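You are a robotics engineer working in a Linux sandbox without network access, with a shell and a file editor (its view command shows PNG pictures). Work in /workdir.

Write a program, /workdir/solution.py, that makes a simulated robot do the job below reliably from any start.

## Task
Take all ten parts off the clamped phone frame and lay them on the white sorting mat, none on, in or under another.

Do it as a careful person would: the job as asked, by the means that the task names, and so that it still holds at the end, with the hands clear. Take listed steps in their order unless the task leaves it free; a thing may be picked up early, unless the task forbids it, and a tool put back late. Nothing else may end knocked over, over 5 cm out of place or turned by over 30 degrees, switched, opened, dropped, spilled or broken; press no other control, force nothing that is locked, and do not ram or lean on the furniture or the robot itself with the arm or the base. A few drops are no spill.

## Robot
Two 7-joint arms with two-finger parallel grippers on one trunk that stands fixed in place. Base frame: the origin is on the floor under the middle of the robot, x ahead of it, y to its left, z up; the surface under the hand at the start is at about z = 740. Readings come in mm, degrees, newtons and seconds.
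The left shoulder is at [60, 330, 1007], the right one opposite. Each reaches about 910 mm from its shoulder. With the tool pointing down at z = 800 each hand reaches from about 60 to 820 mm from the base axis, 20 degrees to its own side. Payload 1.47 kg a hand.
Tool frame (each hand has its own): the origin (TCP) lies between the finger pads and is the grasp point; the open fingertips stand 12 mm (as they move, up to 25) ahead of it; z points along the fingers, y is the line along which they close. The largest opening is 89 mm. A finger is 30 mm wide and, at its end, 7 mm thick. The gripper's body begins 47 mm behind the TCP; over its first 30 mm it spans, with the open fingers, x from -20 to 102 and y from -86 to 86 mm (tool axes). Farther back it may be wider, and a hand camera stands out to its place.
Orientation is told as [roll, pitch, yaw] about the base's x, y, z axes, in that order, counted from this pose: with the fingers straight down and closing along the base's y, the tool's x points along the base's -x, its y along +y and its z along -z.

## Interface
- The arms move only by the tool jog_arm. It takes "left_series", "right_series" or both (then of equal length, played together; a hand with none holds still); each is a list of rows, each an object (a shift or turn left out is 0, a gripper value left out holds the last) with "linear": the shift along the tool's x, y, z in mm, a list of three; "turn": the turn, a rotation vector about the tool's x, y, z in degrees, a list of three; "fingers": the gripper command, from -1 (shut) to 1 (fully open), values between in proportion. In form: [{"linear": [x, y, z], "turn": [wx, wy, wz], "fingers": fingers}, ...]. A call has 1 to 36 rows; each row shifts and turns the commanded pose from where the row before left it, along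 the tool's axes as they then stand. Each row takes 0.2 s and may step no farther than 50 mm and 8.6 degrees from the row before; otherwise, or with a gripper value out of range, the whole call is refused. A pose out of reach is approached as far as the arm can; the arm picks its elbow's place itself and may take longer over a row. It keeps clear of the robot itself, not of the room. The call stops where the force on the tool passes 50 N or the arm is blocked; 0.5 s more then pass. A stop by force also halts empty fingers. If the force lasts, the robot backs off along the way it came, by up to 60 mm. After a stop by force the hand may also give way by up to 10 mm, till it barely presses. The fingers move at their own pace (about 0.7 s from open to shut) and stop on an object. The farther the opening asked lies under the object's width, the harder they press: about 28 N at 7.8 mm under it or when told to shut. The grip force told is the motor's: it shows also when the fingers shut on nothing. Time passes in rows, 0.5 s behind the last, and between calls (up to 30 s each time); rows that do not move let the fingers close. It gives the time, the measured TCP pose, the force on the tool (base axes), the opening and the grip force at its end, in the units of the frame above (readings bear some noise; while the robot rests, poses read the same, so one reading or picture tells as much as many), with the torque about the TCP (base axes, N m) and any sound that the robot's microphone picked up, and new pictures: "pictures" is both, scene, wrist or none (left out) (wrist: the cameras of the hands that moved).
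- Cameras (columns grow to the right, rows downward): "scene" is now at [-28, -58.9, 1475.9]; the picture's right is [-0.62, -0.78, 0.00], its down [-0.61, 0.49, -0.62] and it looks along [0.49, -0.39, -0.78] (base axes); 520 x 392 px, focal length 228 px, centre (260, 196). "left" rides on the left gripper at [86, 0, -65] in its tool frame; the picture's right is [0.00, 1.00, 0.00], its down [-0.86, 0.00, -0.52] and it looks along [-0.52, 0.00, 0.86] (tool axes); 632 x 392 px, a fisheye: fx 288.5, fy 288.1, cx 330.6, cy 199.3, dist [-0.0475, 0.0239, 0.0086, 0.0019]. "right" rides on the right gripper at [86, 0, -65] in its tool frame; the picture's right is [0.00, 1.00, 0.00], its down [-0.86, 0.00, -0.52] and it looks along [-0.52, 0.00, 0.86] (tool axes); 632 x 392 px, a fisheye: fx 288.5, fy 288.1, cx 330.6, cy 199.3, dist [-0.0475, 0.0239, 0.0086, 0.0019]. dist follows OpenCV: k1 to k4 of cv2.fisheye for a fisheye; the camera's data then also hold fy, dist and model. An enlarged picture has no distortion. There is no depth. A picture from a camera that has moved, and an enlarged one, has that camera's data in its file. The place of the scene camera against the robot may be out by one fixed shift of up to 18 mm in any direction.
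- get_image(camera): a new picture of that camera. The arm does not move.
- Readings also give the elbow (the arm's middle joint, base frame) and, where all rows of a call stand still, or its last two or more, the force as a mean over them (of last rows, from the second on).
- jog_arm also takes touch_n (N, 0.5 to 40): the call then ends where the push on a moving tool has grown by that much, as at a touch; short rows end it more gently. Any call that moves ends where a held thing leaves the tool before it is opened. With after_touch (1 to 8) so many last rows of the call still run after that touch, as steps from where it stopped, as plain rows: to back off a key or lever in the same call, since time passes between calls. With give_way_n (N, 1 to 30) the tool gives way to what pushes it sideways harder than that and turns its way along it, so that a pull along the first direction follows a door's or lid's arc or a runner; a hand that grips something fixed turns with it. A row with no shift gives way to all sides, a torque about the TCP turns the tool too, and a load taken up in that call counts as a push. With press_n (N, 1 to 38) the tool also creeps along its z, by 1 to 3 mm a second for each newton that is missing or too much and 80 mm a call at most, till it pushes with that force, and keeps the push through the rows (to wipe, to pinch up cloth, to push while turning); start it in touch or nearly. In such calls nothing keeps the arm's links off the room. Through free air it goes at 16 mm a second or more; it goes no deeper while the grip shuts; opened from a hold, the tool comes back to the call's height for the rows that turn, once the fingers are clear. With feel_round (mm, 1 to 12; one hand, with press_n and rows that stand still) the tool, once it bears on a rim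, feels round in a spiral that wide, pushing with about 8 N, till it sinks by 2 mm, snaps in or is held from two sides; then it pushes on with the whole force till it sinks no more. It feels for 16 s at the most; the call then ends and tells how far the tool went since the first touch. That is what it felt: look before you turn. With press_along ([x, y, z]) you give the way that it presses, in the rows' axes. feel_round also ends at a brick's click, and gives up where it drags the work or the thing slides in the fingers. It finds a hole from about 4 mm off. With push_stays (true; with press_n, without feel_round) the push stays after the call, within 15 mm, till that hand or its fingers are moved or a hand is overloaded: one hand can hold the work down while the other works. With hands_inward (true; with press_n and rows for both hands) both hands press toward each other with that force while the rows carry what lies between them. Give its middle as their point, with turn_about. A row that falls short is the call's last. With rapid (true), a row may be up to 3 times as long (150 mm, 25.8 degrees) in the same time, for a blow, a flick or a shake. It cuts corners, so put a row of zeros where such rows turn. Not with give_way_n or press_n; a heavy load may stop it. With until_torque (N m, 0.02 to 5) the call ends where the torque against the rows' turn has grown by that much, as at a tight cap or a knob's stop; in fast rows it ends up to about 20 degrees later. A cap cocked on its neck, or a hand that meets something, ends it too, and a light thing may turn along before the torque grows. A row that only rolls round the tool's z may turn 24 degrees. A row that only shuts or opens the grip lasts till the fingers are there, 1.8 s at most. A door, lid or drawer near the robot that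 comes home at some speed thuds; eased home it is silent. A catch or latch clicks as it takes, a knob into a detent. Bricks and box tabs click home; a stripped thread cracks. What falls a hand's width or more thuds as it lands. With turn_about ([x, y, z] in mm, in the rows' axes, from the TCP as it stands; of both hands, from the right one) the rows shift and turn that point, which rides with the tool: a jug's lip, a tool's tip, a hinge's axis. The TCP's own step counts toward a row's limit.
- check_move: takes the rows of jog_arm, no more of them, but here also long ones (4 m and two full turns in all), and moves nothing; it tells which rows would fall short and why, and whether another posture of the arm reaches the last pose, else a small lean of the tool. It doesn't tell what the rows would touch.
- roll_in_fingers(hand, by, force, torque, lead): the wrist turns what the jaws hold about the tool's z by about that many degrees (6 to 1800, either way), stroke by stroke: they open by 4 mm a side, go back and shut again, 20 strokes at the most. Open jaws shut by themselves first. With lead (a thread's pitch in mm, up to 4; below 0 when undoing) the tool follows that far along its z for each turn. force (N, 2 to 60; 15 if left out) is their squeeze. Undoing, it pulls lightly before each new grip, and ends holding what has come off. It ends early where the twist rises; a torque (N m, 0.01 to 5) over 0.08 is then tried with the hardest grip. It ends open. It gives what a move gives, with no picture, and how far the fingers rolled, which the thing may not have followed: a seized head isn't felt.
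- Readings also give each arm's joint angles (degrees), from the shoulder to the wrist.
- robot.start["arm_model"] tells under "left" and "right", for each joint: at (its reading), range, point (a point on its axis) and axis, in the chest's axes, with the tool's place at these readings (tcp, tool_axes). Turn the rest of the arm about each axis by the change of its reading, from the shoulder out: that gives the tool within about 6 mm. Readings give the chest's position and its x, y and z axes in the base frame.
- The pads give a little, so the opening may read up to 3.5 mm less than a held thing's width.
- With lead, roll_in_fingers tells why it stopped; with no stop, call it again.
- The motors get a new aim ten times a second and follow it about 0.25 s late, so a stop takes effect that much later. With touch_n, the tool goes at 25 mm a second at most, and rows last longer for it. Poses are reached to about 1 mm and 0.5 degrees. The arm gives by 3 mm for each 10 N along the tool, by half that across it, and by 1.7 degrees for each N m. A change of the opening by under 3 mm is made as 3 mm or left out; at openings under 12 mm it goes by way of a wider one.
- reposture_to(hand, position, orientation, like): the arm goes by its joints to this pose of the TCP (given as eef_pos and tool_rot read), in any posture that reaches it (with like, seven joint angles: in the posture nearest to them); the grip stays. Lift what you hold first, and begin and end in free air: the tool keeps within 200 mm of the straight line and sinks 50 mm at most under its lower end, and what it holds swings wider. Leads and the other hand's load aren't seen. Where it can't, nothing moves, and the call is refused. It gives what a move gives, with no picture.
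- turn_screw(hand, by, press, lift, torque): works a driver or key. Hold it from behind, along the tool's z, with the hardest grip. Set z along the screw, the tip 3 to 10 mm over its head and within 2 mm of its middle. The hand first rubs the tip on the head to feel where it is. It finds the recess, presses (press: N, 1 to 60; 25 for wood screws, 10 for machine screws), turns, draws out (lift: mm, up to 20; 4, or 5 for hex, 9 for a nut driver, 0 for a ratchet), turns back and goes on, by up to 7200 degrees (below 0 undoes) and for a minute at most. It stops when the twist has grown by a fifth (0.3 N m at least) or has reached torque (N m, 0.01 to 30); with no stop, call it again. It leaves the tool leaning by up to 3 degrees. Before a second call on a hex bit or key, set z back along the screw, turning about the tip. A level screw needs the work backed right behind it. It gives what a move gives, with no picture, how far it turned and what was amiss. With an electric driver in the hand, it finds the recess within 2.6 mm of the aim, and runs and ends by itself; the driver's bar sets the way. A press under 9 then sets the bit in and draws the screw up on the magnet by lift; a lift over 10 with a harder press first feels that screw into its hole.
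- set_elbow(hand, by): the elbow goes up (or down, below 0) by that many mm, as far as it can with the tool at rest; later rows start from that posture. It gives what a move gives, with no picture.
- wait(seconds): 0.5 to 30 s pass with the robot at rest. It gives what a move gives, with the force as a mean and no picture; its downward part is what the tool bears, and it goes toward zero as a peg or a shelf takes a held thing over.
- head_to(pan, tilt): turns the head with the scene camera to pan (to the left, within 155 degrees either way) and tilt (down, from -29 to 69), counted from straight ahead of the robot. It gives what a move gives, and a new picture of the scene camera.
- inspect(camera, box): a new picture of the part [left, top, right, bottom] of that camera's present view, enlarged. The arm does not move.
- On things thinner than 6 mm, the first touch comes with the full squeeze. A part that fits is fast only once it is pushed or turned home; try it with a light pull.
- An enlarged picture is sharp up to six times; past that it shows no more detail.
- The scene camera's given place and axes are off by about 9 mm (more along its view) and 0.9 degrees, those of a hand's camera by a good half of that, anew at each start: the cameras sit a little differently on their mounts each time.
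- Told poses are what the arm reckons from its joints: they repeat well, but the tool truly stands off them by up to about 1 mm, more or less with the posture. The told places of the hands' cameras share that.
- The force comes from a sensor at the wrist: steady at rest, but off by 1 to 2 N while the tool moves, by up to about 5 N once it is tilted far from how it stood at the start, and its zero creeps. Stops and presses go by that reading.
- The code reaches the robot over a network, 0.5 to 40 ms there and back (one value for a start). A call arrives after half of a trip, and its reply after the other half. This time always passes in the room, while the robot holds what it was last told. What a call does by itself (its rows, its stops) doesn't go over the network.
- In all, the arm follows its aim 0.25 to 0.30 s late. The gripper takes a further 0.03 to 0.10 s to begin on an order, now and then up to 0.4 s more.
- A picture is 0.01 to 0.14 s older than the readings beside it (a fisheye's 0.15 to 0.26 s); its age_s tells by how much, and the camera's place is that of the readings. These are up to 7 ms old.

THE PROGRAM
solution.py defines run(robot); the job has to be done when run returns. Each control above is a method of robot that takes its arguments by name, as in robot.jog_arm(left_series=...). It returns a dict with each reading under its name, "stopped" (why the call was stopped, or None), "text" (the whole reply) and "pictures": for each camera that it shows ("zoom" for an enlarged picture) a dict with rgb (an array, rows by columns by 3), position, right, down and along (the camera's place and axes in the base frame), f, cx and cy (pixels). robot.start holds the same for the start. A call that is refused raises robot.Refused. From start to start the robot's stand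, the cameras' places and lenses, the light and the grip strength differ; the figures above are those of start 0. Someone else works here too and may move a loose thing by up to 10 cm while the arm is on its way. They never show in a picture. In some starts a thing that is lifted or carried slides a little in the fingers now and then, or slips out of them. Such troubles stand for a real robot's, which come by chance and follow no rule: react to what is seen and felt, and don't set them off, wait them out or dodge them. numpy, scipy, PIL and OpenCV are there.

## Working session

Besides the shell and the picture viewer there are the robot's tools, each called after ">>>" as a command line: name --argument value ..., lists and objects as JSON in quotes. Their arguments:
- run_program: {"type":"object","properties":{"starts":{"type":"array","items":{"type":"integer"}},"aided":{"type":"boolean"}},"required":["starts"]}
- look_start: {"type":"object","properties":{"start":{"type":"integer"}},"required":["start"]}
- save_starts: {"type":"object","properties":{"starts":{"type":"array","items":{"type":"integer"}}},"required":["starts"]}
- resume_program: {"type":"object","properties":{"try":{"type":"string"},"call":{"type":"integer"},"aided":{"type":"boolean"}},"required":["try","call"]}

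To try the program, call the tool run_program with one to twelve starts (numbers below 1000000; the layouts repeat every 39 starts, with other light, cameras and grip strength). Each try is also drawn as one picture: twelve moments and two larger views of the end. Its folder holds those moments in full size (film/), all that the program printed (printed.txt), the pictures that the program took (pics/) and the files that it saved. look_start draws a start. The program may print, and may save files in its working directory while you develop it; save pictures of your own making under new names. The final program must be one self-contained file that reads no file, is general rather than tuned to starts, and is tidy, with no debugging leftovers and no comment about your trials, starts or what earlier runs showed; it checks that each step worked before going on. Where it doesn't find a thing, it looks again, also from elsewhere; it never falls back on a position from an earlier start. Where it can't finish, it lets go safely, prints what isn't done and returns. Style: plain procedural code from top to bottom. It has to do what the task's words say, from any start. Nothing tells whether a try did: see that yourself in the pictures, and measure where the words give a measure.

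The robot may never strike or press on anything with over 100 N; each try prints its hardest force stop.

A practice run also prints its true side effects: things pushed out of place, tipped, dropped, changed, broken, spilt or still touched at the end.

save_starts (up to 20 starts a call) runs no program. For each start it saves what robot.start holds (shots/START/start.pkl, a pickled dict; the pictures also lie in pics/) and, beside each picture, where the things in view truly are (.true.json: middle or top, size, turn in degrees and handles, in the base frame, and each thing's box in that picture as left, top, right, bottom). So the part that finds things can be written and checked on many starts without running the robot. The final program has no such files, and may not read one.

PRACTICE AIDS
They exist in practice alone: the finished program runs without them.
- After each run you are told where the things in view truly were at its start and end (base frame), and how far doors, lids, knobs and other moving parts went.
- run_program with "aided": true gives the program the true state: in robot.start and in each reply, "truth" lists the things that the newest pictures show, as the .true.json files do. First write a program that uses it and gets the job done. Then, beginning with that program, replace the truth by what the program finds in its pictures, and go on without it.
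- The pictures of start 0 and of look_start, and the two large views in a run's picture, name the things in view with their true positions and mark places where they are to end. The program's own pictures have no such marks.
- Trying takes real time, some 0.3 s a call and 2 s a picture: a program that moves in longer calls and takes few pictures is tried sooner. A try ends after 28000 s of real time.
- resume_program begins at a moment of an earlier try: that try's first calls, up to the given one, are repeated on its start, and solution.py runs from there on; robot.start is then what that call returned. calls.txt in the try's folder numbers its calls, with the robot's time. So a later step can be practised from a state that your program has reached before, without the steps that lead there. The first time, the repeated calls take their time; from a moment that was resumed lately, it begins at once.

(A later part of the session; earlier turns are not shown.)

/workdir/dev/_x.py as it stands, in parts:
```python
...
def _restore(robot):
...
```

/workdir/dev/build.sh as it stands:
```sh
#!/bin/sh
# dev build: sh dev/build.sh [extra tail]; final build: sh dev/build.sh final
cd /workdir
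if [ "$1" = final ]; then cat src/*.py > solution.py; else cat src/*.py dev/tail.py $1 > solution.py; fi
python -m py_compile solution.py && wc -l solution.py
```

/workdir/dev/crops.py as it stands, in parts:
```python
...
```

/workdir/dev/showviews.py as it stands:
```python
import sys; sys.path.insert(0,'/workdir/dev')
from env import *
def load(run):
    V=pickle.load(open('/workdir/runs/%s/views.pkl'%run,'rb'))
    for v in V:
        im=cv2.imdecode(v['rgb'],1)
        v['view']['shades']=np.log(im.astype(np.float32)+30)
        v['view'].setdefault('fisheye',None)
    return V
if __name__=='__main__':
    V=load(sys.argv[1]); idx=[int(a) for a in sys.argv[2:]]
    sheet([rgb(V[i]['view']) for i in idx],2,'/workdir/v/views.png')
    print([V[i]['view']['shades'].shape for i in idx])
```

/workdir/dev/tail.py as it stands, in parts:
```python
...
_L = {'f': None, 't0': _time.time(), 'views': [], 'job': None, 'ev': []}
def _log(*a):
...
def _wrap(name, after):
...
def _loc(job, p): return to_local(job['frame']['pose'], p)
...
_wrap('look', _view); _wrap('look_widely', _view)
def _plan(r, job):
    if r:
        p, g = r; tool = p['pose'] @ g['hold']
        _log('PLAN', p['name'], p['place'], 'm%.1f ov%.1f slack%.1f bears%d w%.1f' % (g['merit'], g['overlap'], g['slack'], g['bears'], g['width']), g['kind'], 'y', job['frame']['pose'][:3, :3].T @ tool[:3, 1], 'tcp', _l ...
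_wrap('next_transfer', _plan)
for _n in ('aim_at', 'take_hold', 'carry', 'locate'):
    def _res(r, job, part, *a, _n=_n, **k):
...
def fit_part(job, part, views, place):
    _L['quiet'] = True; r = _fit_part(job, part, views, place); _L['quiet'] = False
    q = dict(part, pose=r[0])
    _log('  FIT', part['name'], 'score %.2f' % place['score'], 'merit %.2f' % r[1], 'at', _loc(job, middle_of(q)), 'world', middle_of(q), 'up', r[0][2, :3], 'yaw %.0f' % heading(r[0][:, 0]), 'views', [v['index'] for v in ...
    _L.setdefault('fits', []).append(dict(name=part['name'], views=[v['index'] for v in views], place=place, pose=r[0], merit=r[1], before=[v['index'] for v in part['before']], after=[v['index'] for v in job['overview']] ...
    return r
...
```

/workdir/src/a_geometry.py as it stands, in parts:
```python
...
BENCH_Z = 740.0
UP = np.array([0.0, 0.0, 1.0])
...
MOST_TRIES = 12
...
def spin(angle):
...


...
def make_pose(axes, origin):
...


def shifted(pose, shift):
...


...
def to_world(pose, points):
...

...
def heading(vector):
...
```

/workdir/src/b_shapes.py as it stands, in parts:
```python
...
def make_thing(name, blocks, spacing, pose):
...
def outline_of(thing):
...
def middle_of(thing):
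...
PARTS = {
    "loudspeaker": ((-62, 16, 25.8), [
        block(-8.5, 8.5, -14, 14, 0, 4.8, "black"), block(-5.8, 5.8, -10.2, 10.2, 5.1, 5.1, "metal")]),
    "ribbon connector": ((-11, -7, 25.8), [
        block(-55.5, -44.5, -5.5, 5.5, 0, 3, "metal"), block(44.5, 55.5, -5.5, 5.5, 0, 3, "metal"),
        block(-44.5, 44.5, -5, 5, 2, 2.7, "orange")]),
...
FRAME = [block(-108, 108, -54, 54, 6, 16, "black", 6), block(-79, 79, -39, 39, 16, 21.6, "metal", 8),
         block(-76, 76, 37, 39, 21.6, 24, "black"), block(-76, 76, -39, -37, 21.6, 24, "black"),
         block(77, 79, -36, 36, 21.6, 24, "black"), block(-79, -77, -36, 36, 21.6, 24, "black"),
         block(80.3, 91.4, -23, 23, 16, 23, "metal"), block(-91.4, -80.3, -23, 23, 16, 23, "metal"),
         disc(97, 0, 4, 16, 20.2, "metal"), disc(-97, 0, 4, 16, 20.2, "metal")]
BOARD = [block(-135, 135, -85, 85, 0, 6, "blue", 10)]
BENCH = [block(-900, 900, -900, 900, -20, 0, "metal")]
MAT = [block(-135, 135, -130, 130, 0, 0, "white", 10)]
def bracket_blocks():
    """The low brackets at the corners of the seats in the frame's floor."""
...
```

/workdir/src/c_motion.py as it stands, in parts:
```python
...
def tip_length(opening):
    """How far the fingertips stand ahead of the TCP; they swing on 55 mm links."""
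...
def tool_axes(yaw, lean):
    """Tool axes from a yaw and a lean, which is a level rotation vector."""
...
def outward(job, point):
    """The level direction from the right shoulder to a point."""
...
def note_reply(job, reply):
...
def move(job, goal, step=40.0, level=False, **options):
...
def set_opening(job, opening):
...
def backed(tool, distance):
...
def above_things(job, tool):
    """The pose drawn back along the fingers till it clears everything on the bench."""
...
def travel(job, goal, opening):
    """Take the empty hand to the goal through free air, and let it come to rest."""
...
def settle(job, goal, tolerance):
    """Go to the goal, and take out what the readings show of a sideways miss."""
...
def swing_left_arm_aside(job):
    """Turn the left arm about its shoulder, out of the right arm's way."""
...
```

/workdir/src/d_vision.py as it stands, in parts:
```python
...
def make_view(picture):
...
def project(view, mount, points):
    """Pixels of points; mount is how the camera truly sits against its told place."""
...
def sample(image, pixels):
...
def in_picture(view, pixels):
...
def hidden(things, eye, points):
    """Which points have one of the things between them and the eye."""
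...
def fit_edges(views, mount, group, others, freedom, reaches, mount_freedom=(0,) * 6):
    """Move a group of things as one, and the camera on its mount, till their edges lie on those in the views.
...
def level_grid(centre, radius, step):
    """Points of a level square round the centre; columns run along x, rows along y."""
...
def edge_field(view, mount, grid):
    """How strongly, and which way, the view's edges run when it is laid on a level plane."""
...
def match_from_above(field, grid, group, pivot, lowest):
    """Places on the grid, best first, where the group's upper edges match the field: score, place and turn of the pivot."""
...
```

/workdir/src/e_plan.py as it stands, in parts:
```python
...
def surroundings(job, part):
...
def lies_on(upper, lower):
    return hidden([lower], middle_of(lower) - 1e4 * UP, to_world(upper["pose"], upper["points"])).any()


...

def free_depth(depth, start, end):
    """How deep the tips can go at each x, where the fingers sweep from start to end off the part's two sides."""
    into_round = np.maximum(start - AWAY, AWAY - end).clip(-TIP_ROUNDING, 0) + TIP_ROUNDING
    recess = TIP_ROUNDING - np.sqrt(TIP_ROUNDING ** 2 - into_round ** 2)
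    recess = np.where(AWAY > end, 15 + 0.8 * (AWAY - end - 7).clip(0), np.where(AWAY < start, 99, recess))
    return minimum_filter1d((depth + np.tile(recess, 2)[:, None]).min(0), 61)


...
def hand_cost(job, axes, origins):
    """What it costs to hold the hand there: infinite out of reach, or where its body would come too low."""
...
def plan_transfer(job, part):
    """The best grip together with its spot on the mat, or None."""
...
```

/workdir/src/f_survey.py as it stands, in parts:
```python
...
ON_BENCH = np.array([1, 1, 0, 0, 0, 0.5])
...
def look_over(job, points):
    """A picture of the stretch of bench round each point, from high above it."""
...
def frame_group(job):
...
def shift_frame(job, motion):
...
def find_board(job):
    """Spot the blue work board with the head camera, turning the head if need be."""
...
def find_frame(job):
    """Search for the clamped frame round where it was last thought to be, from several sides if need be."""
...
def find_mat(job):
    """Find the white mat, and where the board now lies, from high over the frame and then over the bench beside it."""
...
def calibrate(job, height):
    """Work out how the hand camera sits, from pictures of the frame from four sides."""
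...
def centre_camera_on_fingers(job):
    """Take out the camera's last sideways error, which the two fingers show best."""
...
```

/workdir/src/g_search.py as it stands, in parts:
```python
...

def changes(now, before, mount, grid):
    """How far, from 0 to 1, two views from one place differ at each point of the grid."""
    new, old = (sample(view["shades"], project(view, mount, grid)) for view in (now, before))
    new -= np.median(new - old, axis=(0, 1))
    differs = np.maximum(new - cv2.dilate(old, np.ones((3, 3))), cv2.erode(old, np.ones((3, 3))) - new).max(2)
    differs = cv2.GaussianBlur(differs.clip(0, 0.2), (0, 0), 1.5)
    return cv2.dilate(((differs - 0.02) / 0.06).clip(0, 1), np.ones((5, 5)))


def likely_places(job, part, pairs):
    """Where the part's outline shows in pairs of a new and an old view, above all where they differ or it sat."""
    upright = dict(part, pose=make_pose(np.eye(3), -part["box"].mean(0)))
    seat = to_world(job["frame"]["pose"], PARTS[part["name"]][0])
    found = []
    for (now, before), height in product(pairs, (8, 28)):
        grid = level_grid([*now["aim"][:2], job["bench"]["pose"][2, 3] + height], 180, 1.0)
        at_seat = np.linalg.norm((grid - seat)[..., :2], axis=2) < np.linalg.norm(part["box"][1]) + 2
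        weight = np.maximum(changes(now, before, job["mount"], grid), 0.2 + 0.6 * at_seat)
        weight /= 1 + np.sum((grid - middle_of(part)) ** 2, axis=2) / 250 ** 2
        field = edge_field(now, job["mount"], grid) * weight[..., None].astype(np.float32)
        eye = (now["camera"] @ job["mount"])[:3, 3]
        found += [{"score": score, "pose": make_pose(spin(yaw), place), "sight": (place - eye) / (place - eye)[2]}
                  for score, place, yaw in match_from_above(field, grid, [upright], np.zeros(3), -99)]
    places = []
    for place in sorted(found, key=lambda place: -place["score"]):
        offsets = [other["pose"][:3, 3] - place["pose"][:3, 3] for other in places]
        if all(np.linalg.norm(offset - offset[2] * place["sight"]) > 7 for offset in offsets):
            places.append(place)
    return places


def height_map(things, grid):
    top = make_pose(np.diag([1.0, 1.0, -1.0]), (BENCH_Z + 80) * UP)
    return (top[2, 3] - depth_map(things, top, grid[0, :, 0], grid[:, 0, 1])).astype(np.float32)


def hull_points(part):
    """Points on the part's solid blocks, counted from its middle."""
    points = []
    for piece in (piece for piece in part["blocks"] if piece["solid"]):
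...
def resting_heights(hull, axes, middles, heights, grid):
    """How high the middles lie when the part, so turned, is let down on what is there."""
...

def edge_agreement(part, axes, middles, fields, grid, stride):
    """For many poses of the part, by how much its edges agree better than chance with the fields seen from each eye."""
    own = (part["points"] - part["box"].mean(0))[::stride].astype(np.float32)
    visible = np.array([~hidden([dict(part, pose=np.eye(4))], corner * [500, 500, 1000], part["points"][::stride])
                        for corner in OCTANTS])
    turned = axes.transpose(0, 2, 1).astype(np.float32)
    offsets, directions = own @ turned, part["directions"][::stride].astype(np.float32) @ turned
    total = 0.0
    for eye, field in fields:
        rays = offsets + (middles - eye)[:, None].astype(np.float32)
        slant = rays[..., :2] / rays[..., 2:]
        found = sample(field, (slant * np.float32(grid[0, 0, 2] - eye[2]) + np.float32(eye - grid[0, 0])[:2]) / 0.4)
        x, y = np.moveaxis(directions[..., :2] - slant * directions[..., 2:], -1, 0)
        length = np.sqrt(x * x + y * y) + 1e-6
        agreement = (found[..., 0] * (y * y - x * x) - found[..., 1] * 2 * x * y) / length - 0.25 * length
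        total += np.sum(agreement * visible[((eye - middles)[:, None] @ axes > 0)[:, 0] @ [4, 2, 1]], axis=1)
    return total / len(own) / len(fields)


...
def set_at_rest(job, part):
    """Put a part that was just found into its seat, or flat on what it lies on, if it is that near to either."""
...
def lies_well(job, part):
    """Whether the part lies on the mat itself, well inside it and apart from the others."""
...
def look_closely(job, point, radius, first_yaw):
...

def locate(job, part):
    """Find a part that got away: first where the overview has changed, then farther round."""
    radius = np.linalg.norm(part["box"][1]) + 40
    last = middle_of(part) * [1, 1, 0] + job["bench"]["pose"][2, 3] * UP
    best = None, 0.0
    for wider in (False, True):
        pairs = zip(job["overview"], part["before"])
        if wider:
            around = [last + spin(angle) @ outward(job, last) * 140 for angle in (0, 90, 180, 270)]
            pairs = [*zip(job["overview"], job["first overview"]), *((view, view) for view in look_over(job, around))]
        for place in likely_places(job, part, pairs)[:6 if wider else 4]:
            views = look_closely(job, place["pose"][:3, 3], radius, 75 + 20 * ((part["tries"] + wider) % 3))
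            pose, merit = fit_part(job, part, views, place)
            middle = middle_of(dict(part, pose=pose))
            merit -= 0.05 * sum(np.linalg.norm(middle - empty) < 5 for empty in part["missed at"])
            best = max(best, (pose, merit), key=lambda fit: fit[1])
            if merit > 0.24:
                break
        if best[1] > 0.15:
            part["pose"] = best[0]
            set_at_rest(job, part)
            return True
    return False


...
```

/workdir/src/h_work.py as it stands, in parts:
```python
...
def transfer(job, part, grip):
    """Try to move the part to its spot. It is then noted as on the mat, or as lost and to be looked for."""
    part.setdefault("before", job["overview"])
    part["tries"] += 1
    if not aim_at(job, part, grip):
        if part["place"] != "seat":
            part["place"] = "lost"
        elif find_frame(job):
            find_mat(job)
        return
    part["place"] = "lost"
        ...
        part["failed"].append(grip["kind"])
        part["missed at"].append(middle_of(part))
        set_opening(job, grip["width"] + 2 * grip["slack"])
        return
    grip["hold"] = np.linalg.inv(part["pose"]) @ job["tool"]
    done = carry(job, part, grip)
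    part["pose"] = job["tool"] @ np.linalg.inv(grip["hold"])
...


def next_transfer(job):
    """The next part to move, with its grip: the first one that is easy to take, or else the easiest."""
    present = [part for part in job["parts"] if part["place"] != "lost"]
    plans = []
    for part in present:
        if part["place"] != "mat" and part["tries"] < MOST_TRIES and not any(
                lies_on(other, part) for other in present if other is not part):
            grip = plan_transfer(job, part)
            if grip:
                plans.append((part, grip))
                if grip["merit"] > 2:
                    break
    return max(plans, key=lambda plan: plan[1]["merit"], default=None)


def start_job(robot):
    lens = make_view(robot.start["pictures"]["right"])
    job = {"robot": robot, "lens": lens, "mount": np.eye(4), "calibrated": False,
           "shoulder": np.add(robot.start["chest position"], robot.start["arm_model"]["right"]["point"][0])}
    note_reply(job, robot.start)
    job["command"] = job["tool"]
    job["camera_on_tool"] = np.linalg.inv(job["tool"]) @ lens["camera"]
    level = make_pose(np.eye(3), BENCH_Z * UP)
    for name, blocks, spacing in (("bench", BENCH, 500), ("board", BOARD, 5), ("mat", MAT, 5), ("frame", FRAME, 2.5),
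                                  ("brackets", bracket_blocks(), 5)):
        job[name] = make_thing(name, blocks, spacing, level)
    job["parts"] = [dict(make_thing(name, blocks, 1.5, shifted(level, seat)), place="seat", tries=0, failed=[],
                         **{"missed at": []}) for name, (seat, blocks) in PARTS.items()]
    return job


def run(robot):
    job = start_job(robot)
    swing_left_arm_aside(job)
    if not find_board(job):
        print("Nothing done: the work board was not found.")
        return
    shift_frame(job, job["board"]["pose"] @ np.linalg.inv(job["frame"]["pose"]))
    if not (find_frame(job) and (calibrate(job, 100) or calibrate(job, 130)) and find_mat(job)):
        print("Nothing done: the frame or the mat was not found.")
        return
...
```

```bash
cd /workdir && cat > dev/t_aim.py <<'E'
import sys,re; sys.path.insert(0,'/workdir/dev')
from showviews import *
from collections import defaultdict
pos=defaultdict(list); neg=defaultdict(list)
for r in sys.argv[1:]:
    V=load(r); last=None; aims=[]
    for l in open('/workdir/runs/%s/log.txt'%r):
        m=re.search(r'view (\d+)$',l)
        if m: last=int(m.group(1))
        m=re.search(r'aim_at (.*) True',l)
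        if m: aims.append((last,m.group(1)))
    for i,name in aims:
        v=V[i]; j=v['job']; view=v['view']
        part=[p for p in j['parts'] if p['name']==name][0]
        if part['place']!='seat': continue
        motion,_,s=fit_edges([view],j['mount'],frame_group(j),[],2*ON_BENCH,(10,6,4,3,2)); shift_frame(j,motion)
        def alone(p):
            oth=[o for o in j['parts'] if o['name']!=p['name'] and o['place']!='lost']
            m,_,s=fit_edges([view],j['mount'],[p],[j['frame'],*oth],[2,2,0,0,0,3],(8,5,3,2))
            return np.linalg.norm(to_world(m,outline_of(p))-outline_of(p),axis=1).max(),s
        pos[name].append('%.1f/%.2f'%alone(part))
        for p in j['parts']:
            if p['place']=='mat':
                q=dict(p,pose=j['frame']['pose']@make_pose(np.eye(3),PARTS[p['name']][0]))
                pts=outline_of(q)
                if in_picture(view,project(view,j['mount'],pts)).all() and hidden(view['hand'],(view['camera']@j['mount'])[:3,3],pts).mean()<0.3: neg[p['name']].append('%.1f/%.2f'%alone(q))
for k in pos: print(k,'+',' '.join(pos[k])); print('   -',' '.join(neg[k][:12]))
E
python dev/t_aim.py 019_start0 021_start4 021_start9 022_start0 026_start9
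```

```text
loudspeaker + 0.2/0.73 0.1/0.62 0.1/0.63 0.1/0.79 0.1/0.76
   - 0.9/0.29 0.4/0.29 0.3/0.42 0.8/0.47 1.2/0.32 0.4/0.46 0.4/0.25 1.7/0.58 1.4/0.29 0.9/0.27 0.3/0.43 0.0/0.60
ribbon connector + 0.2/0.71 0.3/0.81 0.3/0.78 0.4/0.67
   - 0.9/0.20 0.5/0.20 0.7/0.19 1.1/0.20
antenna cover + 0.2/0.51 0.1/0.61 0.1/0.64 0.1/0.60 0.2/0.63
   - 1.1/0.37 0.9/0.31 1.0/0.09 0.5/0.12 0.5/0.16 1.2/0.46 0.8/0.34 0.9/0.46 0.3/0.32 0.6/0.19 0.6/0.20 0.5/0.28
battery + 0.1/0.56 0.3/0.57 0.4/0.63 0.4/0.73
   - 0.6/0.14
main board + 0.4/0.44 0.0/0.60 0.1/0.40 0.3/0.40 0.3/0.41 0.1/0.47 0.7/0.36 0.1/0.44 0.3/0.40 0.4/0.41
   - 1.2/0.08 0.3/0.11
vibration motor + 0.1/0.74 0.0/0.75 0.1/0.74 0.1/0.74 0.1/0.68
   - 0.7/0.04 0.4/0.14 0.1/0.01 0.1/0.06
large camera + 0.1/0.54 0.2/0.63 0.2/0.64 0.2/0.65
   - 0.1/0.07 0.4/0.20 0.5/0.20 1.1/0.20 0.3/0.21 0.7/0.20 0.4/0.21 1.1/0.18 0.1/0.14 0.8/0.13 0.2/0.09 0.3/0.14
small camera + 0.4/0.58 0.1/0.64 0.3/0.25 0.5/0.22 0.2/0.31 0.4/0.23 0.6/0.31 0.2/0.31 0.6/0.28 0.3/0.41 0.1/0.62
   - 0.5/0.30 0.9/0.19
earpiece + 0.2/0.71 0.1/0.78 0.3/0.07 0.8/0.09 0.7/0.20 0.5/0.18 0.2/0.12 0.3/0.10 0.2/0.10 1.5/0.27 0.4/0.73
   - 0.5/0.26 0.7/0.28
charging board + 0.1/0.57 0.8/0.70 0.2/0.66 0.3/0.55 0.2/0.57
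   - 
```

```bash
cd /workdir && python - <<'E'
s=open('src/e_plan.py').read()
s=s.replace('''    return hidden([lower], middle_of(lower) - 1e4 * UP, to_world(upper["pose"], upper["points"])).any()
''','''    return hidden([lower], middle_of(lower) - 1e4 * UP, to_world(upper["pose"], upper["points"]) - 1.5 * UP).any()
''')
open('src/e_plan.py','w').write(s)

s=open('src/g_search.py').read()
a=s.index('def changes('); b=s.index('def height_map(')
s=s[:a]+'''def changes(now, before, mount, grid):
    """How far, from 0 to 1, two views from one place differ at each point of the grid."""
    pixels = [project(view, mount, grid) for view in (now, before)]
    shown = in_picture(now, pixels[0]) & in_picture(before, pixels[1])
    new, old = sample(now["shades"], pixels[0]), sample(before["shades"], pixels[1])
    new -= np.median((new - old)[shown], axis=0) if shown.any() else 0
    differs = np.maximum(new - cv2.dilate(old, np.ones((3, 3))), cv2.erode(old, np.ones((3, 3))) - new).max(2)
    differs = cv2.GaussianBlur(differs.clip(0, 0.2) * shown, (0, 0), 1.5)
    return cv2.dilate(((differs - 0.02) / 0.06).clip(0, 1), np.ones((5, 5)))


def remember(job, part):
    """Note where the part surely lay, and how the bench looked then."""
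    part.update(was=middle_of(part), before=job["overview"], missed=[])


def likely_places(job, part, pairs):
    """Where the part's outline shows in pairs of a new and an old view, above all where they differ or it lay."""
    upright = dict(part, pose=make_pose(np.eye(3), -part["box"].mean(0)))
    found = []
    for (now, before), height in product(pairs, (8, 28)):
        grid = level_grid([*now["aim"][:2], job["bench"]["pose"][2, 3] + height], 180, 1.0)
        near = np.linalg.norm((grid - part["was"])[..., :2], axis=2) < np.linalg.norm(part["box"][1]) + 2
        weight = np.maximum(changes(now, before, job["mount"], grid), 0.2 + 0.6 * near)
        weight /= 1 + np.sum((grid - middle_of(part)) ** 2, axis=2) / 250 ** 2
        weight *= np.linalg.norm((grid - job["shoulder"])[..., :2], axis=2) > 220
        field = edge_field(now, job["mount"], grid) * weight[..., None].astype(np.float32)
        eye = (now["camera"] @ job["mount"])[:3, 3]
        found += [{"score": score, "pose": make_pose(spin(yaw), place), "sight": (place - eye) / (place - eye)[2]}
                  for score, place, yaw in match_from_above(field, grid, [upright], np.zeros(3), -99)]
    places = []
    for place in sorted(found, key=lambda place: -place["score"]):
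        offsets = [other["pose"][:3, 3] - place["pose"][:3, 3] for other in places]
        if all(np.linalg.norm(offset - offset[2] * place["sight"]) > 7 for offset in offsets):
            places.append(place)
    return places


'''+s[b:]
a=s.index('def locate(')
s=s[:a]+'''def credit(job, part):
    """What speaks for the part lying as it is noted: a change in the overview there, and no empty grip there so far."""
    middle = middle_of(part)
    grid = level_grid(middle, 80, 1.0)
    cells = (to_world(part["pose"], part["points"]) - grid[0, 0])[:, :2]
    changed = max(sample(changes(now, before, job["mount"], grid), cells).mean()
                  for now, before in zip(job["overview"], part["before"]))
    elsewhere = np.linalg.norm(middle - part["was"]) > np.linalg.norm(part["box"][1])
    return 0.12 * changed * elsewhere - 0.04 * sum(np.linalg.norm(middle - empty) < 5 for empty in part["missed"])


def locate(job, part):
    """Find a part that got away: first where the overview has changed, then farther round."""
    radius = np.linalg.norm(part["box"][1]) + 40
    last = middle_of(part) * [1, 1, 0] + job["bench"]["pose"][2, 3] * UP
    best = None, 0.0
    for wider, enough in ((False, 0.17), (True, 0.1)):
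        pairs = zip(job["overview"], part["before"])
        if wider:
            around = [last + spin(angle) @ outward(job, last) * 130 for angle in (0, 110, -110)]
            pairs = [*zip(job["overview"], job["first overview"]), *((view, view) for view in look_over(job, around))]
        for place in likely_places(job, part, pairs)[:8 if wider else 4]:
            views = look_closely(job, place["pose"][:3, 3], radius, 75 + 20 * ((part["tries"] + wider) % 3))
            pose, merit = fit_part(job, part, views, place)
            best = max(best, (pose, merit + credit(job, dict(part, pose=pose))), key=lambda fit: fit[1])
            if best[1] > 0.23:
                break
        if best[1] > enough:
            part["pose"] = best[0]
            set_at_rest(job, part)
            return True
    return False


def check_parts(job):
    """Look over the bench, make sure of the parts on the mat, and find those that are not where they should be."""
    job["overview"] = look_over(job, job["lookouts"])
    view = job["overview"][0]
    if fit_edges([view], job["mount"], [job["mat"]], [job["frame"]], 2 * ON_BENCH, (4, 3, 2))[2] < 0.15:
        find_mat(job)
    for part in job["parts"]:
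        if part["place"] == "mat":
            motion, _, support = fit_edges([view], job["mount"], [part], [], [3, 3, 0, 0, 0, 5], (8, 5, 3, 2))
            part.update(pose=motion @ part["pose"], place="lost" if support < 0.25 else "mat")
        if part["place"] in ("seat", "mat"):
            remember(job, part)
    for part in sorted(job["parts"], key=lambda part: -len(part["points"])):
        if part["place"] == "lost" and part["tries"] < MOST_TRIES:
            part["tries"] += 0 if locate(job, part) else 4
    for part in job["parts"]:
        if part["place"] in ("mat", "loose"):
            part["place"] = "mat" if lies_well(job, part) else "loose"
'''
open('src/g_search.py','w').write(s)

s=open('src/h_work.py').read()
s=s.replace('''    part.setdefault("before", job["overview"])
''','')
s=s.replace('part["missed at"]','part["missed"]')
s=s.replace('''    grip["hold"] = np.linalg.inv(part["pose"]) @ job["tool"]
    done''','''    remember(job, part)
    grip["hold"] = np.linalg.inv(part["pose"]) @ job["tool"]
    done''')
a=s.index('def next_transfer(')
s=s[:a]+'''def next_transfer(job):
    """The next part to move, with its grip: the first free one that is easy to take, or else the easiest."""
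    present = [part for part in job["parts"] if part["place"] != "lost"]
    waiting = [part for part in present if part["place"] != "mat" and part["tries"] < MOST_TRIES]
    for load in range(len(present)):
        plans = []
        for part in waiting:
            if sum(lies_on(other, part) for other in present if other is not part) == load:
                grip = plan_transfer(job, part)
                if grip and grip["merit"] > 2:
                    return part, grip
                plans += [(part, grip)] if grip else []
        if plans:
            return max(plans, key=lambda plan: plan[1]["merit"])
    return None


def start_job(robot):
    lens = make_view(robot.start["pictures"]["right"])
    job = {"robot": robot, "lens": lens, "mount": np.eye(4), "calibrated": False,
           "shoulder": np.add(robot.start["chest position"], robot.start["arm_model"]["right"]["point"][0])}
    note_reply(job, robot.start)
    job["command"] = job["tool"]
    job["camera_on_tool"] = np.linalg.inv(job["tool"]) @ lens["camera"]
    level = make_pose(np.eye(3), BENCH_Z * UP)
    for name, blocks, spacing in (("bench", BENCH, 500), ("board", BOARD, 5), ("mat", MAT, 5), ("frame", FRAME, 2.5),
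                                  ("brackets", bracket_blocks(), 5)):
        job[name] = make_thing(name, blocks, spacing, level)
    job["parts"] = [dict(make_thing(name, blocks, 1.5, shifted(level, seat)), place="seat", tries=0, failed=[])
                    for name, (seat, blocks) in PARTS.items()]
    return job


def survey(job):
    """Find the board, the frame and the mat, and learn how the hand camera sits; tells whether all that worked."""
    swing_left_arm_aside(job)
    if not find_board(job):
        return False
    shift_frame(job, job["board"]["pose"] @ np.linalg.inv(job["frame"]["pose"]))
    if not (any(find_frame(job) and calibrate(job, height) for height in (100, 130, 85)) and find_mat(job)):
        return False
    centre_camera_on_fingers(job)
    job["first overview"] = job["overview"] = look_over(job, job["lookouts"])
    for part in job["parts"]:
        remember(job, part)
    return True


def sort_parts(job):
    """Move part after part and check the result each time, till nothing more can be done."""
    while True:
        plan = next_transfer(job)
        if plan:
            transfer(job, *plan)
        elif not any(part["place"] == "lost" and part["tries"] < MOST_TRIES for part in job["parts"]):
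            return
        check_parts(job)


def let_go_safely(job):
    """Lower whatever the hand holds till it touches, let go of it, and lift the hand clear."""
    job["command"] = job["tool"]
    if job["reading"]["right_grip_force"] > 5 and job["opening"] > 3:
        move(job, shifted(job["tool"], (job["bench"]["pose"][2, 3] - job["tool"][2, 3]) * UP), 3, touch_n=2)
        set_opening(job, job["opening"] + 8)
    move(job, above_things(job, job["command"]), 12)


def run(robot):
    job = start_job(robot)
    try:
        if survey(job):
            sort_parts(job)
        else:
            print("The work board, the phone frame or the mat was not found.")
    except robot.Refused as refusal:
        print("The robot refused a step:", refusal)
        let_go_safely(job)
    left = [part["name"] for part in job["parts"] if part["place"] != "mat"]
    print("Not laid on the mat: " + ", ".join(left) if left else "All ten parts lie apart on the mat.")
'''
open('src/h_work.py','w').write(s)

s=open('dev/tail.py').read()
s=s.replace("""'merit %.2f' % r[1],""","""'merit %.2f%+.2f' % (r[1], credit(job, q)),""")
s=s.replace("""'at', _loc(job, middle_of(q)), 'world', middle_of(q), 'up', r[0][2, :3], 'yaw %.0f' % heading(r[0][:, 0]), 'views', [v['index'] for v in views])""","""'at', _loc(job, middle_of(q)).round(1), 'up', r[0][2, :3], 'yaw %.0f' % heading(job['frame']['pose'][:3, :3].T @ r[0][:3, 0]), 'v', views[0]['index'])""")
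open('dev/tail.py','w').write(s)
E
sh dev/build.sh dev/x_drop.py
```

```text
1311 solution.py
```

>>> run_program --starts '[8,9]' --aided true

```text
start 8: the program ran to its end; ended at 909 s after 553 calls; force stops 0; side effects: none; picture: runs/027_start8/film.png
truly, at the start (base frame, mm): white sorting mat top [514.0, -550.0, 740.0], turned 90.0 degrees; blue charging board middle [536.0, -188.0, 764.0], turned -90.0 degrees; vibration motor middle [502.0, -188.0, 764.0], turned -90.0 degrees; green main board middle [529.0, -286.0, 764.0], turned -90.0 degrees; earpiece middle [529.0, -317.0, 764.0], turned -90.0 degrees; small camera module middle [508.0, -317.0, 765.0], turned -90.0 degrees; large camera module middle [551.0, -317.0, 765.0], turned -90.0 degrees; black pouch battery middle [529.0, -233.0, 764.0], turned -90.0 degrees; orange ribbon connector middle [522.0, -239.0, 768.0], turned -90.0 degrees; loudspeaker module middle [545.0, -188.0, 768.0], turned -90.0 degrees; antenna cover middle [546.0, -286.0, 768.0], turned -90.0 degrees; clamped phone frame middle [529.0, -250.0, 755.0], turned -90.0 degrees; blue work board middle [524.0, -250.0, 743.0], turned -90.0 degrees
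truly, at the end (base frame, mm): 
All ten parts lie apart on the mat.
locate:louds+ locate:ribbo+ locate:anten+ locate:batte+ locate:main + locate:vibra+ locate:large+ locate:small+ locate:earpi+ locate:charg+ 951s

start 9: the program ran to its end; ended at 915 s after 560 calls; force stops 0; side effects: none; picture: runs/027_start9/film.png
truly, at the start (base frame, mm): white sorting mat top [788.0, -61.0, 740.0], turned 135.0 degrees; blue charging board middle [547.0, 211.0, 764.0], turned -45.0 degrees; vibration motor middle [523.0, 187.0, 764.0], turned -45.0 degrees; green main board middle [612.0, 136.0, 764.0], turned -45.0 degrees; earpiece middle [634.0, 115.0, 764.0], turned -45.0 degrees; small camera module middle [619.0, 100.0, 765.0], turned -45.0 degrees; large camera module middle [649.0, 130.0, 765.0], turned -45.0 degrees; black pouch battery middle [574.0, 174.0, 764.0], turned -45.0 degrees; orange ribbon connector middle [573.0, 165.0, 768.0], turned -45.0 degrees; loudspeaker module middle [554.0, 217.0, 768.0], turned -45.0 degrees; antenna cover middle [624.0, 148.0, 768.0], turned -45.0 degrees; clamped phone frame middle [586.0, 162.0, 755.0], turned -45.0 degrees; blue work board middle [583.0, 158.0, 743.0], turned -45.0 degrees
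truly, at the end (base frame, mm): white sorting mat top [788.0, -61.0, 740.0], turned 135.0 degrees; blue charging board middle [690.0, 56.0, 741.0], turned -51.0 degrees; vibration motor middle [656.0, -65.0, 742.0], turned 45.0 degrees; green main board middle [770.0, -42.0, 741.0], turned -136.0 degrees; earpiece middle [742.0, 20.0, 742.0], turned -45.0 degrees; small camera module middle [703.0, 2.0, 743.0], turned -45.0 degrees; large camera module middle [685.0, -37.0, 744.0], turned 45.0 degrees; black pouch battery middle [720.0, -94.0, 743.0], turned -135.0 degrees; orange ribbon connector middle [820.0, -161.0, 742.0], turned 45.0 degrees; loudspeaker module middle [760.0, -155.0, 742.0], turned -45.0 degrees; antenna cover middle [798.0, -116.0, 742.0], turned 44.0 degrees; clamped phone frame middle [584.0, 161.0, 755.0], turned -45.0 degrees; blue work board middle [583.0, 158.0, 743.0], turned -45.0 degrees
Not laid on the mat: charging board
locate:louds+ locate:ribbo+ locate:anten+ locate:batte+ locate:main + locate:vibra+ locate:charg+ locate:large+ locate:small+ locate:earpi+ 949s
```

```bash
cd /workdir && grep -h "FIT\|False" runs/027_start8/log.txt runs/027_start9/log.txt | cut -c1-150; grep -h "PLAN char\|STATE" runs/027_start9/log.txt | tail -4 | cut -c1-170; v=$(grep "FIT charg" runs/027_start9/log.txt | awk '{print $NF}' | tail -1); python dev/crops.py 027_start9 149,0,3,50 $v $((v+1)) $((v+2))
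```

```text
   85   FIT loudspeaker score 0.33 merit 0.19+0.12 at [137.2 -38.9   6.9] up [ 0.38 -0.12 -0.92] yaw 162 v 12
  160   FIT ribbon connector score 0.30 merit 0.25+0.00 at [  5.1 -10.6  27.7] up [ 0.02 -0.01  1.  ] yaw 180 v 21
  251   FIT antenna cover score 0.39 merit 0.20+0.12 at [140.4  18.3   6.5] up [-0.12  0.23 -0.97] yaw -61 v 30
  338   FIT battery score 0.48 merit 0.35+0.00 at [ 8.7  1.7 27.5] up [0.05 0.01 1.  ] yaw -12 v 39
  443   FIT main board score 0.17 merit 0.18+0.12 at [111.  -18.   15.9] up [-0.39  0.01  0.92] yaw -1 v 48
  530   FIT vibration motor score 0.27 merit 0.18+0.12 at [ -0.4 -24.4  26.7] up [ 0.12 -0.99 -0.08] yaw 95 v 57
  610   FIT large camera score 0.19 merit 0.11+0.12 at [53.3 22.4 26.7] up [ 0.27 -0.15 -0.95] yaw 54 v 66
  624   FIT large camera score 0.19 merit 0.04+0.12 at [82.3 16.8 29. ] up [-1.   -0.04 -0.04] yaw 46 v 69
  638   FIT large camera score 0.16 merit 0.03+0.03 at [62.  34.7 29.1] up [0.94 0.32 0.1 ] yaw -160 v 72
  653   FIT large camera score 0.13 merit -0.02+0.07 at [-2.  -4.3 28.4] up [ 0.08  0.99 -0.13] yaw -0 v 75
  738   FIT small camera score 0.32 merit 0.11+0.12 at [113.5 -23.4   9.8] up [ 0.    0.04 -1.  ] yaw -0 v 84
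  822   FIT earpiece score 0.43 merit 0.27+0.12 at [127.9  22.2   8.5] up [0.01 0.01 1.  ] yaw -29 v 93
  910   FIT charging board score 0.27 merit 0.25+0.12 at [17.5 11.9 25.4] up [-0.02  0.07  1.  ] yaw 13 v 102
   82   FIT loudspeaker score 0.38 merit 0.21+0.12 at [19.7 -9.4 30.6] up [ 0.01 -0.13  0.99] yaw 177 v 12
  172   FIT ribbon connector score 0.32 merit 0.27+0.12 at [111.6 -22.   17.6] up [-0.28  0.05  0.96] yaw 8 v 21
  259   FIT antenna cover score 0.39 merit 0.25+0.12 at [109.4   7.   16.7] up [-0.52  0.09  0.85] yaw 9 v 30
  345   FIT battery score 0.46 merit 0.32+0.12 at [ 52.3 -20.2  29.2] up [0.04 0.   1.  ] yaw -22 v 39
  451   FIT main board score 0.23 merit 0.22+0.00 at [50.2  0.1 27.8] up [ 0.29 -0.    0.96] yaw -7 v 48
  470   FIT main board score 0.15 merit -0.00+0.00 at [ 46.7 -26.8  26.5] up [-0.08  0.03 -1.  ] yaw 175 v 51
  486   FIT main board score 0.13 merit 0.04+0.00 at [52.  14.6 26.7] up [ 0.24  0.   -0.97] yaw -7 v 54
  501   FIT main board score 0.13 merit -0.02+0.00 at [ 47.  -23.6  33.1] up [ 0.64 -0.   -0.77] yaw -91 v 57
  549   FIT vibration motor score 0.27 merit 0.33+0.00 at [-61.  -28.3  24.9] up [-0.01 -0.01  1.  ] yaw 48 v 63
  647   FIT charging board score 0.33 merit 0.26+0.12 at [149.1  -2.7   1.4] up [ 0.   -0.01  1.  ] yaw -6 v 72
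  724   FIT large camera score 0.31 merit 0.10+0.12 at [161.2  -7.    5.4] up [ 0.09  0.27 -0.96] yaw -120 v 81
  738   FIT large camera score 0.23 merit 0.11+0.12 at [161.   -7.    5.1] up [-0.31  0.15 -0.94] yaw -33 v 84
  754   FIT large camera score 0.15 merit -0.00+0.04 at [149.7 -18.7   5.8] up [ 0.06  0.15 -0.99] yaw 173 v 87
  770   FIT large camera score 0.15 merit -0.00+0.02 at [143.2  -0.2   9.6] up [-0.03 -0.99  0.1 ] yaw 84 v 90
  845   FIT small camera score 0.28 merit 0.23+0.00 at [ 71.3 -18.   26.1] up [-0.02 -0.01  1.  ] yaw 106 v 99
  920   FIT earpiece score 0.40 merit 0.28+0.12 at [128.4   8.9   8.4] up [-0.02  0.01  1.  ] yaw -1 v 108
  845   STATE loud:mat ribb:mat ante:mat batt:mat main:mat char:loose vibr:mat larg:mat smal:loose earp:seat
  878   STATE loud:mat ribb:mat ante:mat batt:mat main:mat char:loose vibr:mat larg:mat smal:mat earp:seat
  920   STATE loud:mat ribb:mat ante:mat batt:mat main:mat char:loose vibr:mat larg:mat smal:mat earp:loose
  949   STATE loud:mat ribb:mat ante:mat batt:mat main:mat char:loose vibr:mat larg:mat smal:mat earp:mat
```

View /workdir/v/views.png

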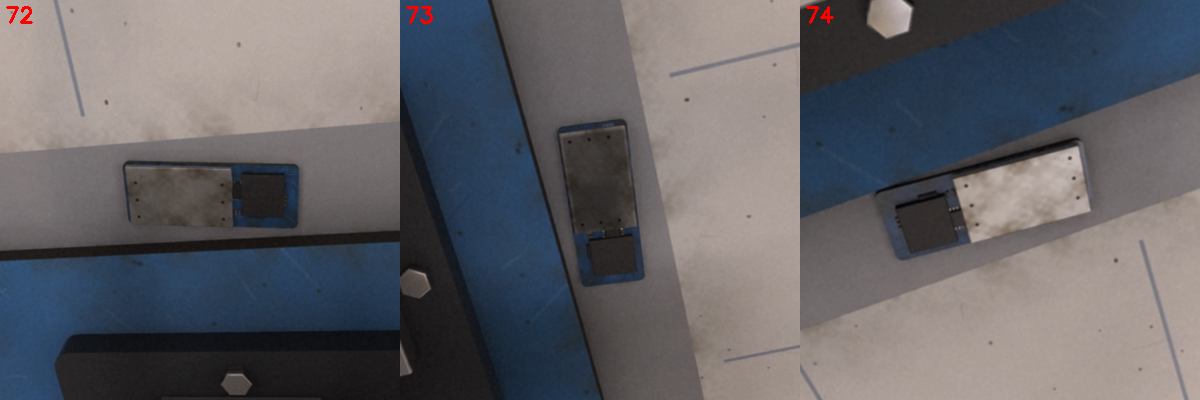

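View /workdir/runs/027_start8/film.png

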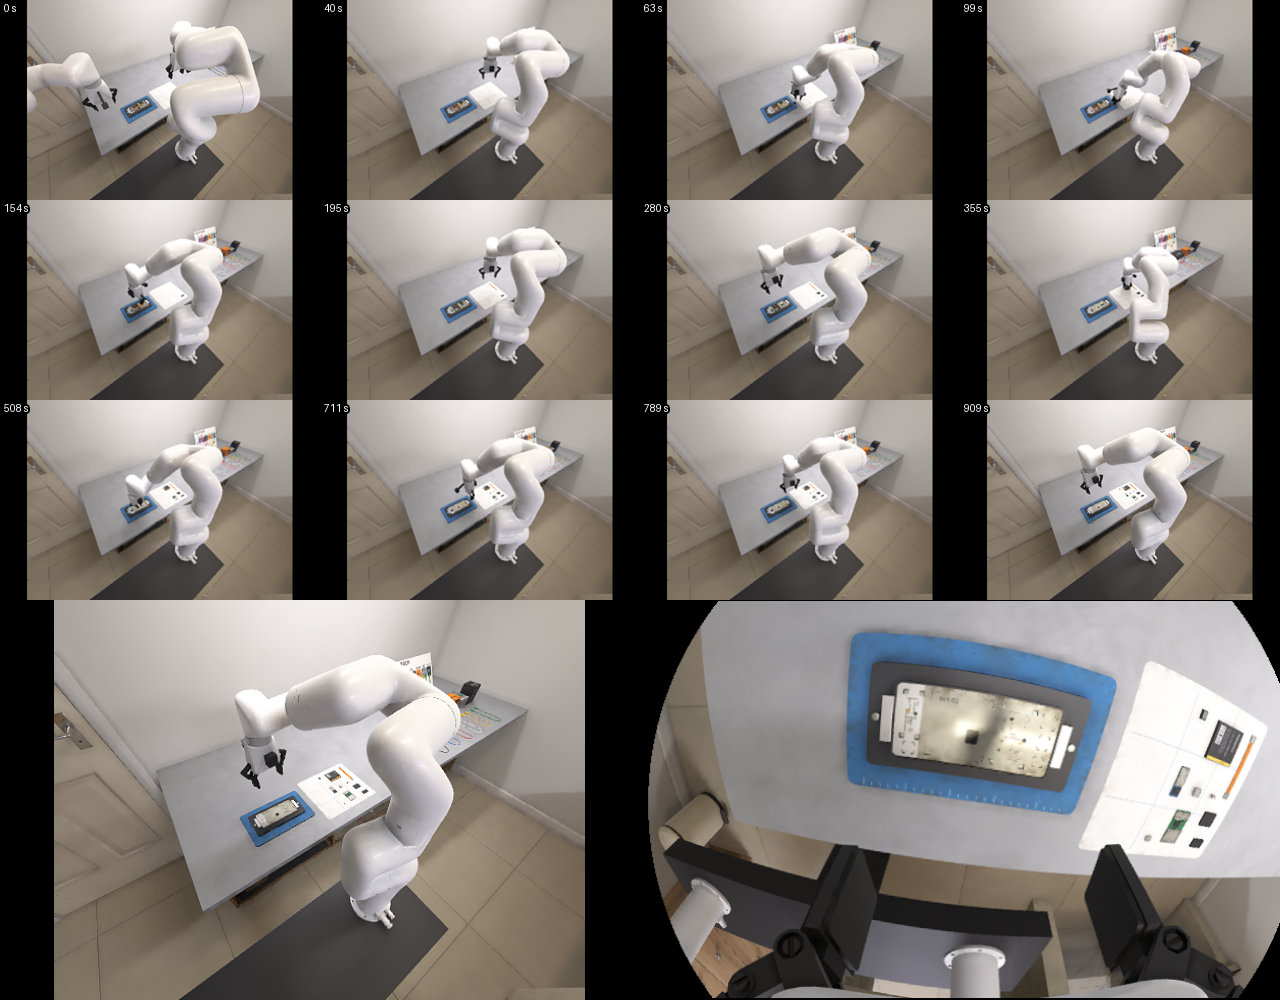

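```bash
cd /workdir && python - <<'E'
s=open('src/e_plan.py').read()
s+='''

def plan_slide(job, part):
    """Where to put the shut fingertips on a hemmed-in part and which way to slide it, or None."""
    middle, hull = middle_of(part), hull_points(part)
    grid = level_grid(middle, 100, 1.0)
    heights = height_map(surroundings(job, part), grid)
    crowding = cv2.GaussianBlur(heights, (0, 0), 12)
    top = np.r_[middle[:2], outline_of(part)[:, 2].max()]
    best = None, np.inf
    for yaw, flip in product(range(0, 360, 15), (0, 180)):
        way = spin(yaw)[:, 0]
        path = middle + np.outer(np.arange(4, 26, 2), way)
        rise = resting_heights(hull, np.tile(part["pose"][:3, :3], (len(path), 1, 1)), path, heights, grid).max() - middle[2]
        axes = tool_axes(yaw + flip, 22 * np.cross(UP, way))
        tool = make_pose(axes, top - axes @ [13 * np.sign(way @ axes[:, 0]), 0, tip_length(0)])
        cost = (3 * max(rise, 0.5) + sample(crowding, (path[-1:] - grid[0, 0])[:, :2])[0, 0]
                + hand_cost(job, axes, [tool[:3, 3], tool[:3, 3] + 24 * way]).max() + 2 * part["failed"].count(yaw // 45))
        if cost < best[1]:
            best = {"tool": tool, "shift": 24 * way, "kind": yaw // 45}, cost
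    return best[0]
'''
open('src/e_plan.py','w').write(s)

# move the height helpers next to the planner that now uses them
g=open('src/g_search.py').read()
a=g.index('def height_map('); b=g.index('def edge_agreement(')
helpers=g[a:b]; open('src/g_search.py','w').write(g[:a]+g[b:])
s=open('src/e_plan.py').read()
s=s.replace('def free_depth(',helpers+'def free_depth(')
open('src/e_plan.py','w').write(s)

s=open('src/h_work.py').read()
s=s.replace('''def next_transfer(job):''','''def slide_clear(job, part):
    """Slide a part that the fingers can't get round into the open, pressing lightly on its top."""
    part["tries"] += 2
    slide = plan_slide(job, part)
    if slide:
        remember(job, part)
        part["failed"].append(slide["kind"])
        travel(job, above_things(job, slide["tool"]), 0)
        if not settle(job, backed(slide["tool"], 5), 1) and move(job, backed(job["command"], -9), 1.0, touch_n=1.5):
            move(job, shifted(job["command"], slide["shift"]), 3, press_n=3)
            job["command"] = job["tool"]
        part["place"] = "lost"


def next_transfer(job):''')
s=s.replace('''        plan = next_transfer(job)
        if plan:
            transfer(job, *plan)
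        elif not any(part["place"] == "lost" and part["tries"] < MOST_TRIES for part in job["parts"]):
            return
        check_parts(job)''','''        waiting = [part for part in job["parts"] if part["place"] != "mat" and part["tries"] < MOST_TRIES]
        if not waiting:
            return
        plan = next_transfer(job, [part for part in waiting if part["place"] != "lost"])
        if plan:
            transfer(job, *plan)
        elif waiting[0]["place"] != "lost":
            slide_clear(job, waiting[0])
        check_parts(job)''')
s=s.replace('def next_transfer(job):','def next_transfer(job, waiting):')
s=s.replace('''    waiting = [part for part in present if part["place"] != "mat" and part["tries"] < MOST_TRIES]
''','')
open('src/h_work.py','w').write(s)
s=open('dev/tail.py').read()
s=s.replace('def _plan(r, job):','def _plan(r, job, *a):')
s=s.replace("for _n in ('aim_at',","_wrap('plan_slide', lambda r, job, part: (_log('SLIDE', part['name'], r and job['frame']['pose'][:3, :3].T @ r['shift']), _L['ev'].append('slide')))\nfor _n in ('aim_at',")
open('dev/tail.py','w').write(s)
E
cat dev/mkstate.py; tail -3 runs/027_start9/calls.txt; grep -c "view [0-9]*$" runs/027_start9/log.txt
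```

```text
"""python dev/mkstate.py RUN VIEW -> dev/state.py: a _restore(robot) that rebuilds the job as it was at that view"""
import sys,pickle,numpy as np
V=pickle.load(open('/workdir/runs/%s/views.pkl'%sys.argv[1],'rb')); j=V[int(sys.argv[2])]['job']
S={'things':{k:j[k]['pose'].tolist() for k in ('frame','board','mat','bench','brackets')},'parts':[(p['pose'].tolist(),p['place']) for p in j['parts']],
   'mount':j['mount'].tolist(),'shoulder':j['shoulder'].tolist(),'camera_on_tool':j['camera_on_tool'].tolist(),'lookouts':[np.array(x).tolist() for x in j.get('lookouts',[])]}
open('/workdir/dev/state.py','w').write('''

_S = %r
def _restore(robot):
    r = robot.get_image(camera='right'); r2 = robot.wait(seconds=0.5)
    robot.start = dict(r2, pictures=r['pictures'], arm_model={'right': {'point': [np.array(_S['shoulder']) - r2['chest position']]}})
    job = start_job(robot)
    for k, v in _S['things'].items(): job[k]['pose'] = np.array(v)
    for p, (pose, place) in zip(job['parts'], _S['parts']): p.update(pose=np.array(pose), place=place)
    job.update(mount=np.array(_S['mount']), camera_on_tool=np.array(_S['camera_on_tool']), calibrated=True, lookouts=[np.array(x) for x in _S['lookouts']])
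    return job
''' % S)
print([(p['name'][:6],p['place']) for p in j['parts']])
558 914.0 s jog_arm
559 915.1 s wait
560 915.1 s inspect
114
```

```bash
cd /workdir && python dev/mkstate.py 027_start9 113 && cat > dev/x_go.py <<'E'


def _run(robot):
    job = _restore(robot)
    job["first overview"] = job["overview"] = look_over(job, job["lookouts"])
    for part in job["parts"]: remember(job, part)
    sort_parts(job)
    print([p['name'] for p in job['parts'] if p['place'] != 'mat'])
E
cat dev/state.py dev/x_go.py > dev/_x.py; sh dev/build.sh dev/_x.py
```

```text
[('loudsp', 'mat'), ('ribbon', 'mat'), ('antenn', 'mat'), ('batter', 'mat'), ('main b', 'mat'), ('chargi', 'loose'), ('vibrat', 'mat'), ('large ', 'mat'), ('small ', 'mat'), ('earpie', 'mat')]
1343 solution.py
```

>>> resume_program --try "027_start9" --call 560 --aided true

```text
start 9: the program ran to its end; ended at 997 s after 50 calls; force stops 0; side effects: none; picture: runs/028_start9/film.png
truly, at the start (base frame, mm): white sorting mat top [788.0, -61.0, 740.0], turned 135.0 degrees; blue charging board middle [547.0, 211.0, 764.0], turned -45.0 degrees; vibration motor middle [523.0, 187.0, 764.0], turned -45.0 degrees; green main board middle [612.0, 136.0, 764.0], turned -45.0 degrees; earpiece middle [634.0, 115.0, 764.0], turned -45.0 degrees; small camera module middle [619.0, 100.0, 765.0], turned -45.0 degrees; large camera module middle [649.0, 130.0, 765.0], turned -45.0 degrees; black pouch battery middle [574.0, 174.0, 764.0], turned -45.0 degrees; orange ribbon connector middle [573.0, 165.0, 768.0], turned -45.0 degrees; loudspeaker module middle [554.0, 217.0, 768.0], turned -45.0 degrees; antenna cover middle [624.0, 148.0, 768.0], turned -45.0 degrees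; clamped phone frame middle [586.0, 162.0, 755.0], turned -45.0 degrees; blue work board middle [583.0, 158.0, 743.0], turned -45.0 degrees
truly, at the end (base frame, mm): white sorting mat top [788.0, -61.0, 740.0], turned 135.0 degrees; blue charging board middle [771.0, 59.0, 741.0], turned -44.0 degrees; vibration motor middle [656.0, -65.0, 742.0], turned 45.0 degrees; green main board middle [770.0, -42.0, 741.0], turned -136.0 degrees; earpiece middle [742.0, 20.0, 742.0], turned -45.0 degrees; small camera module middle [703.0, 2.0, 743.0], turned -45.0 degrees; large camera module middle [685.0, -37.0, 744.0], turned 45.0 degrees; black pouch battery middle [720.0, -94.0, 743.0], turned -135.0 degrees; orange ribbon connector middle [820.0, -161.0, 742.0], turned 45.0 degrees; loudspeaker module middle [760.0, -155.0, 742.0], turned -45.0 degrees; antenna cover middle [798.0, -116.0, 742.0], turned 44.0 degrees; clamped phone frame middle [584.0, 161.0, 755.0], turned -45.0 degrees; blue work board middle [583.0, 158.0, 743.0], turned -45.0 degrees
[]
slide locate:charg+ 93s
```

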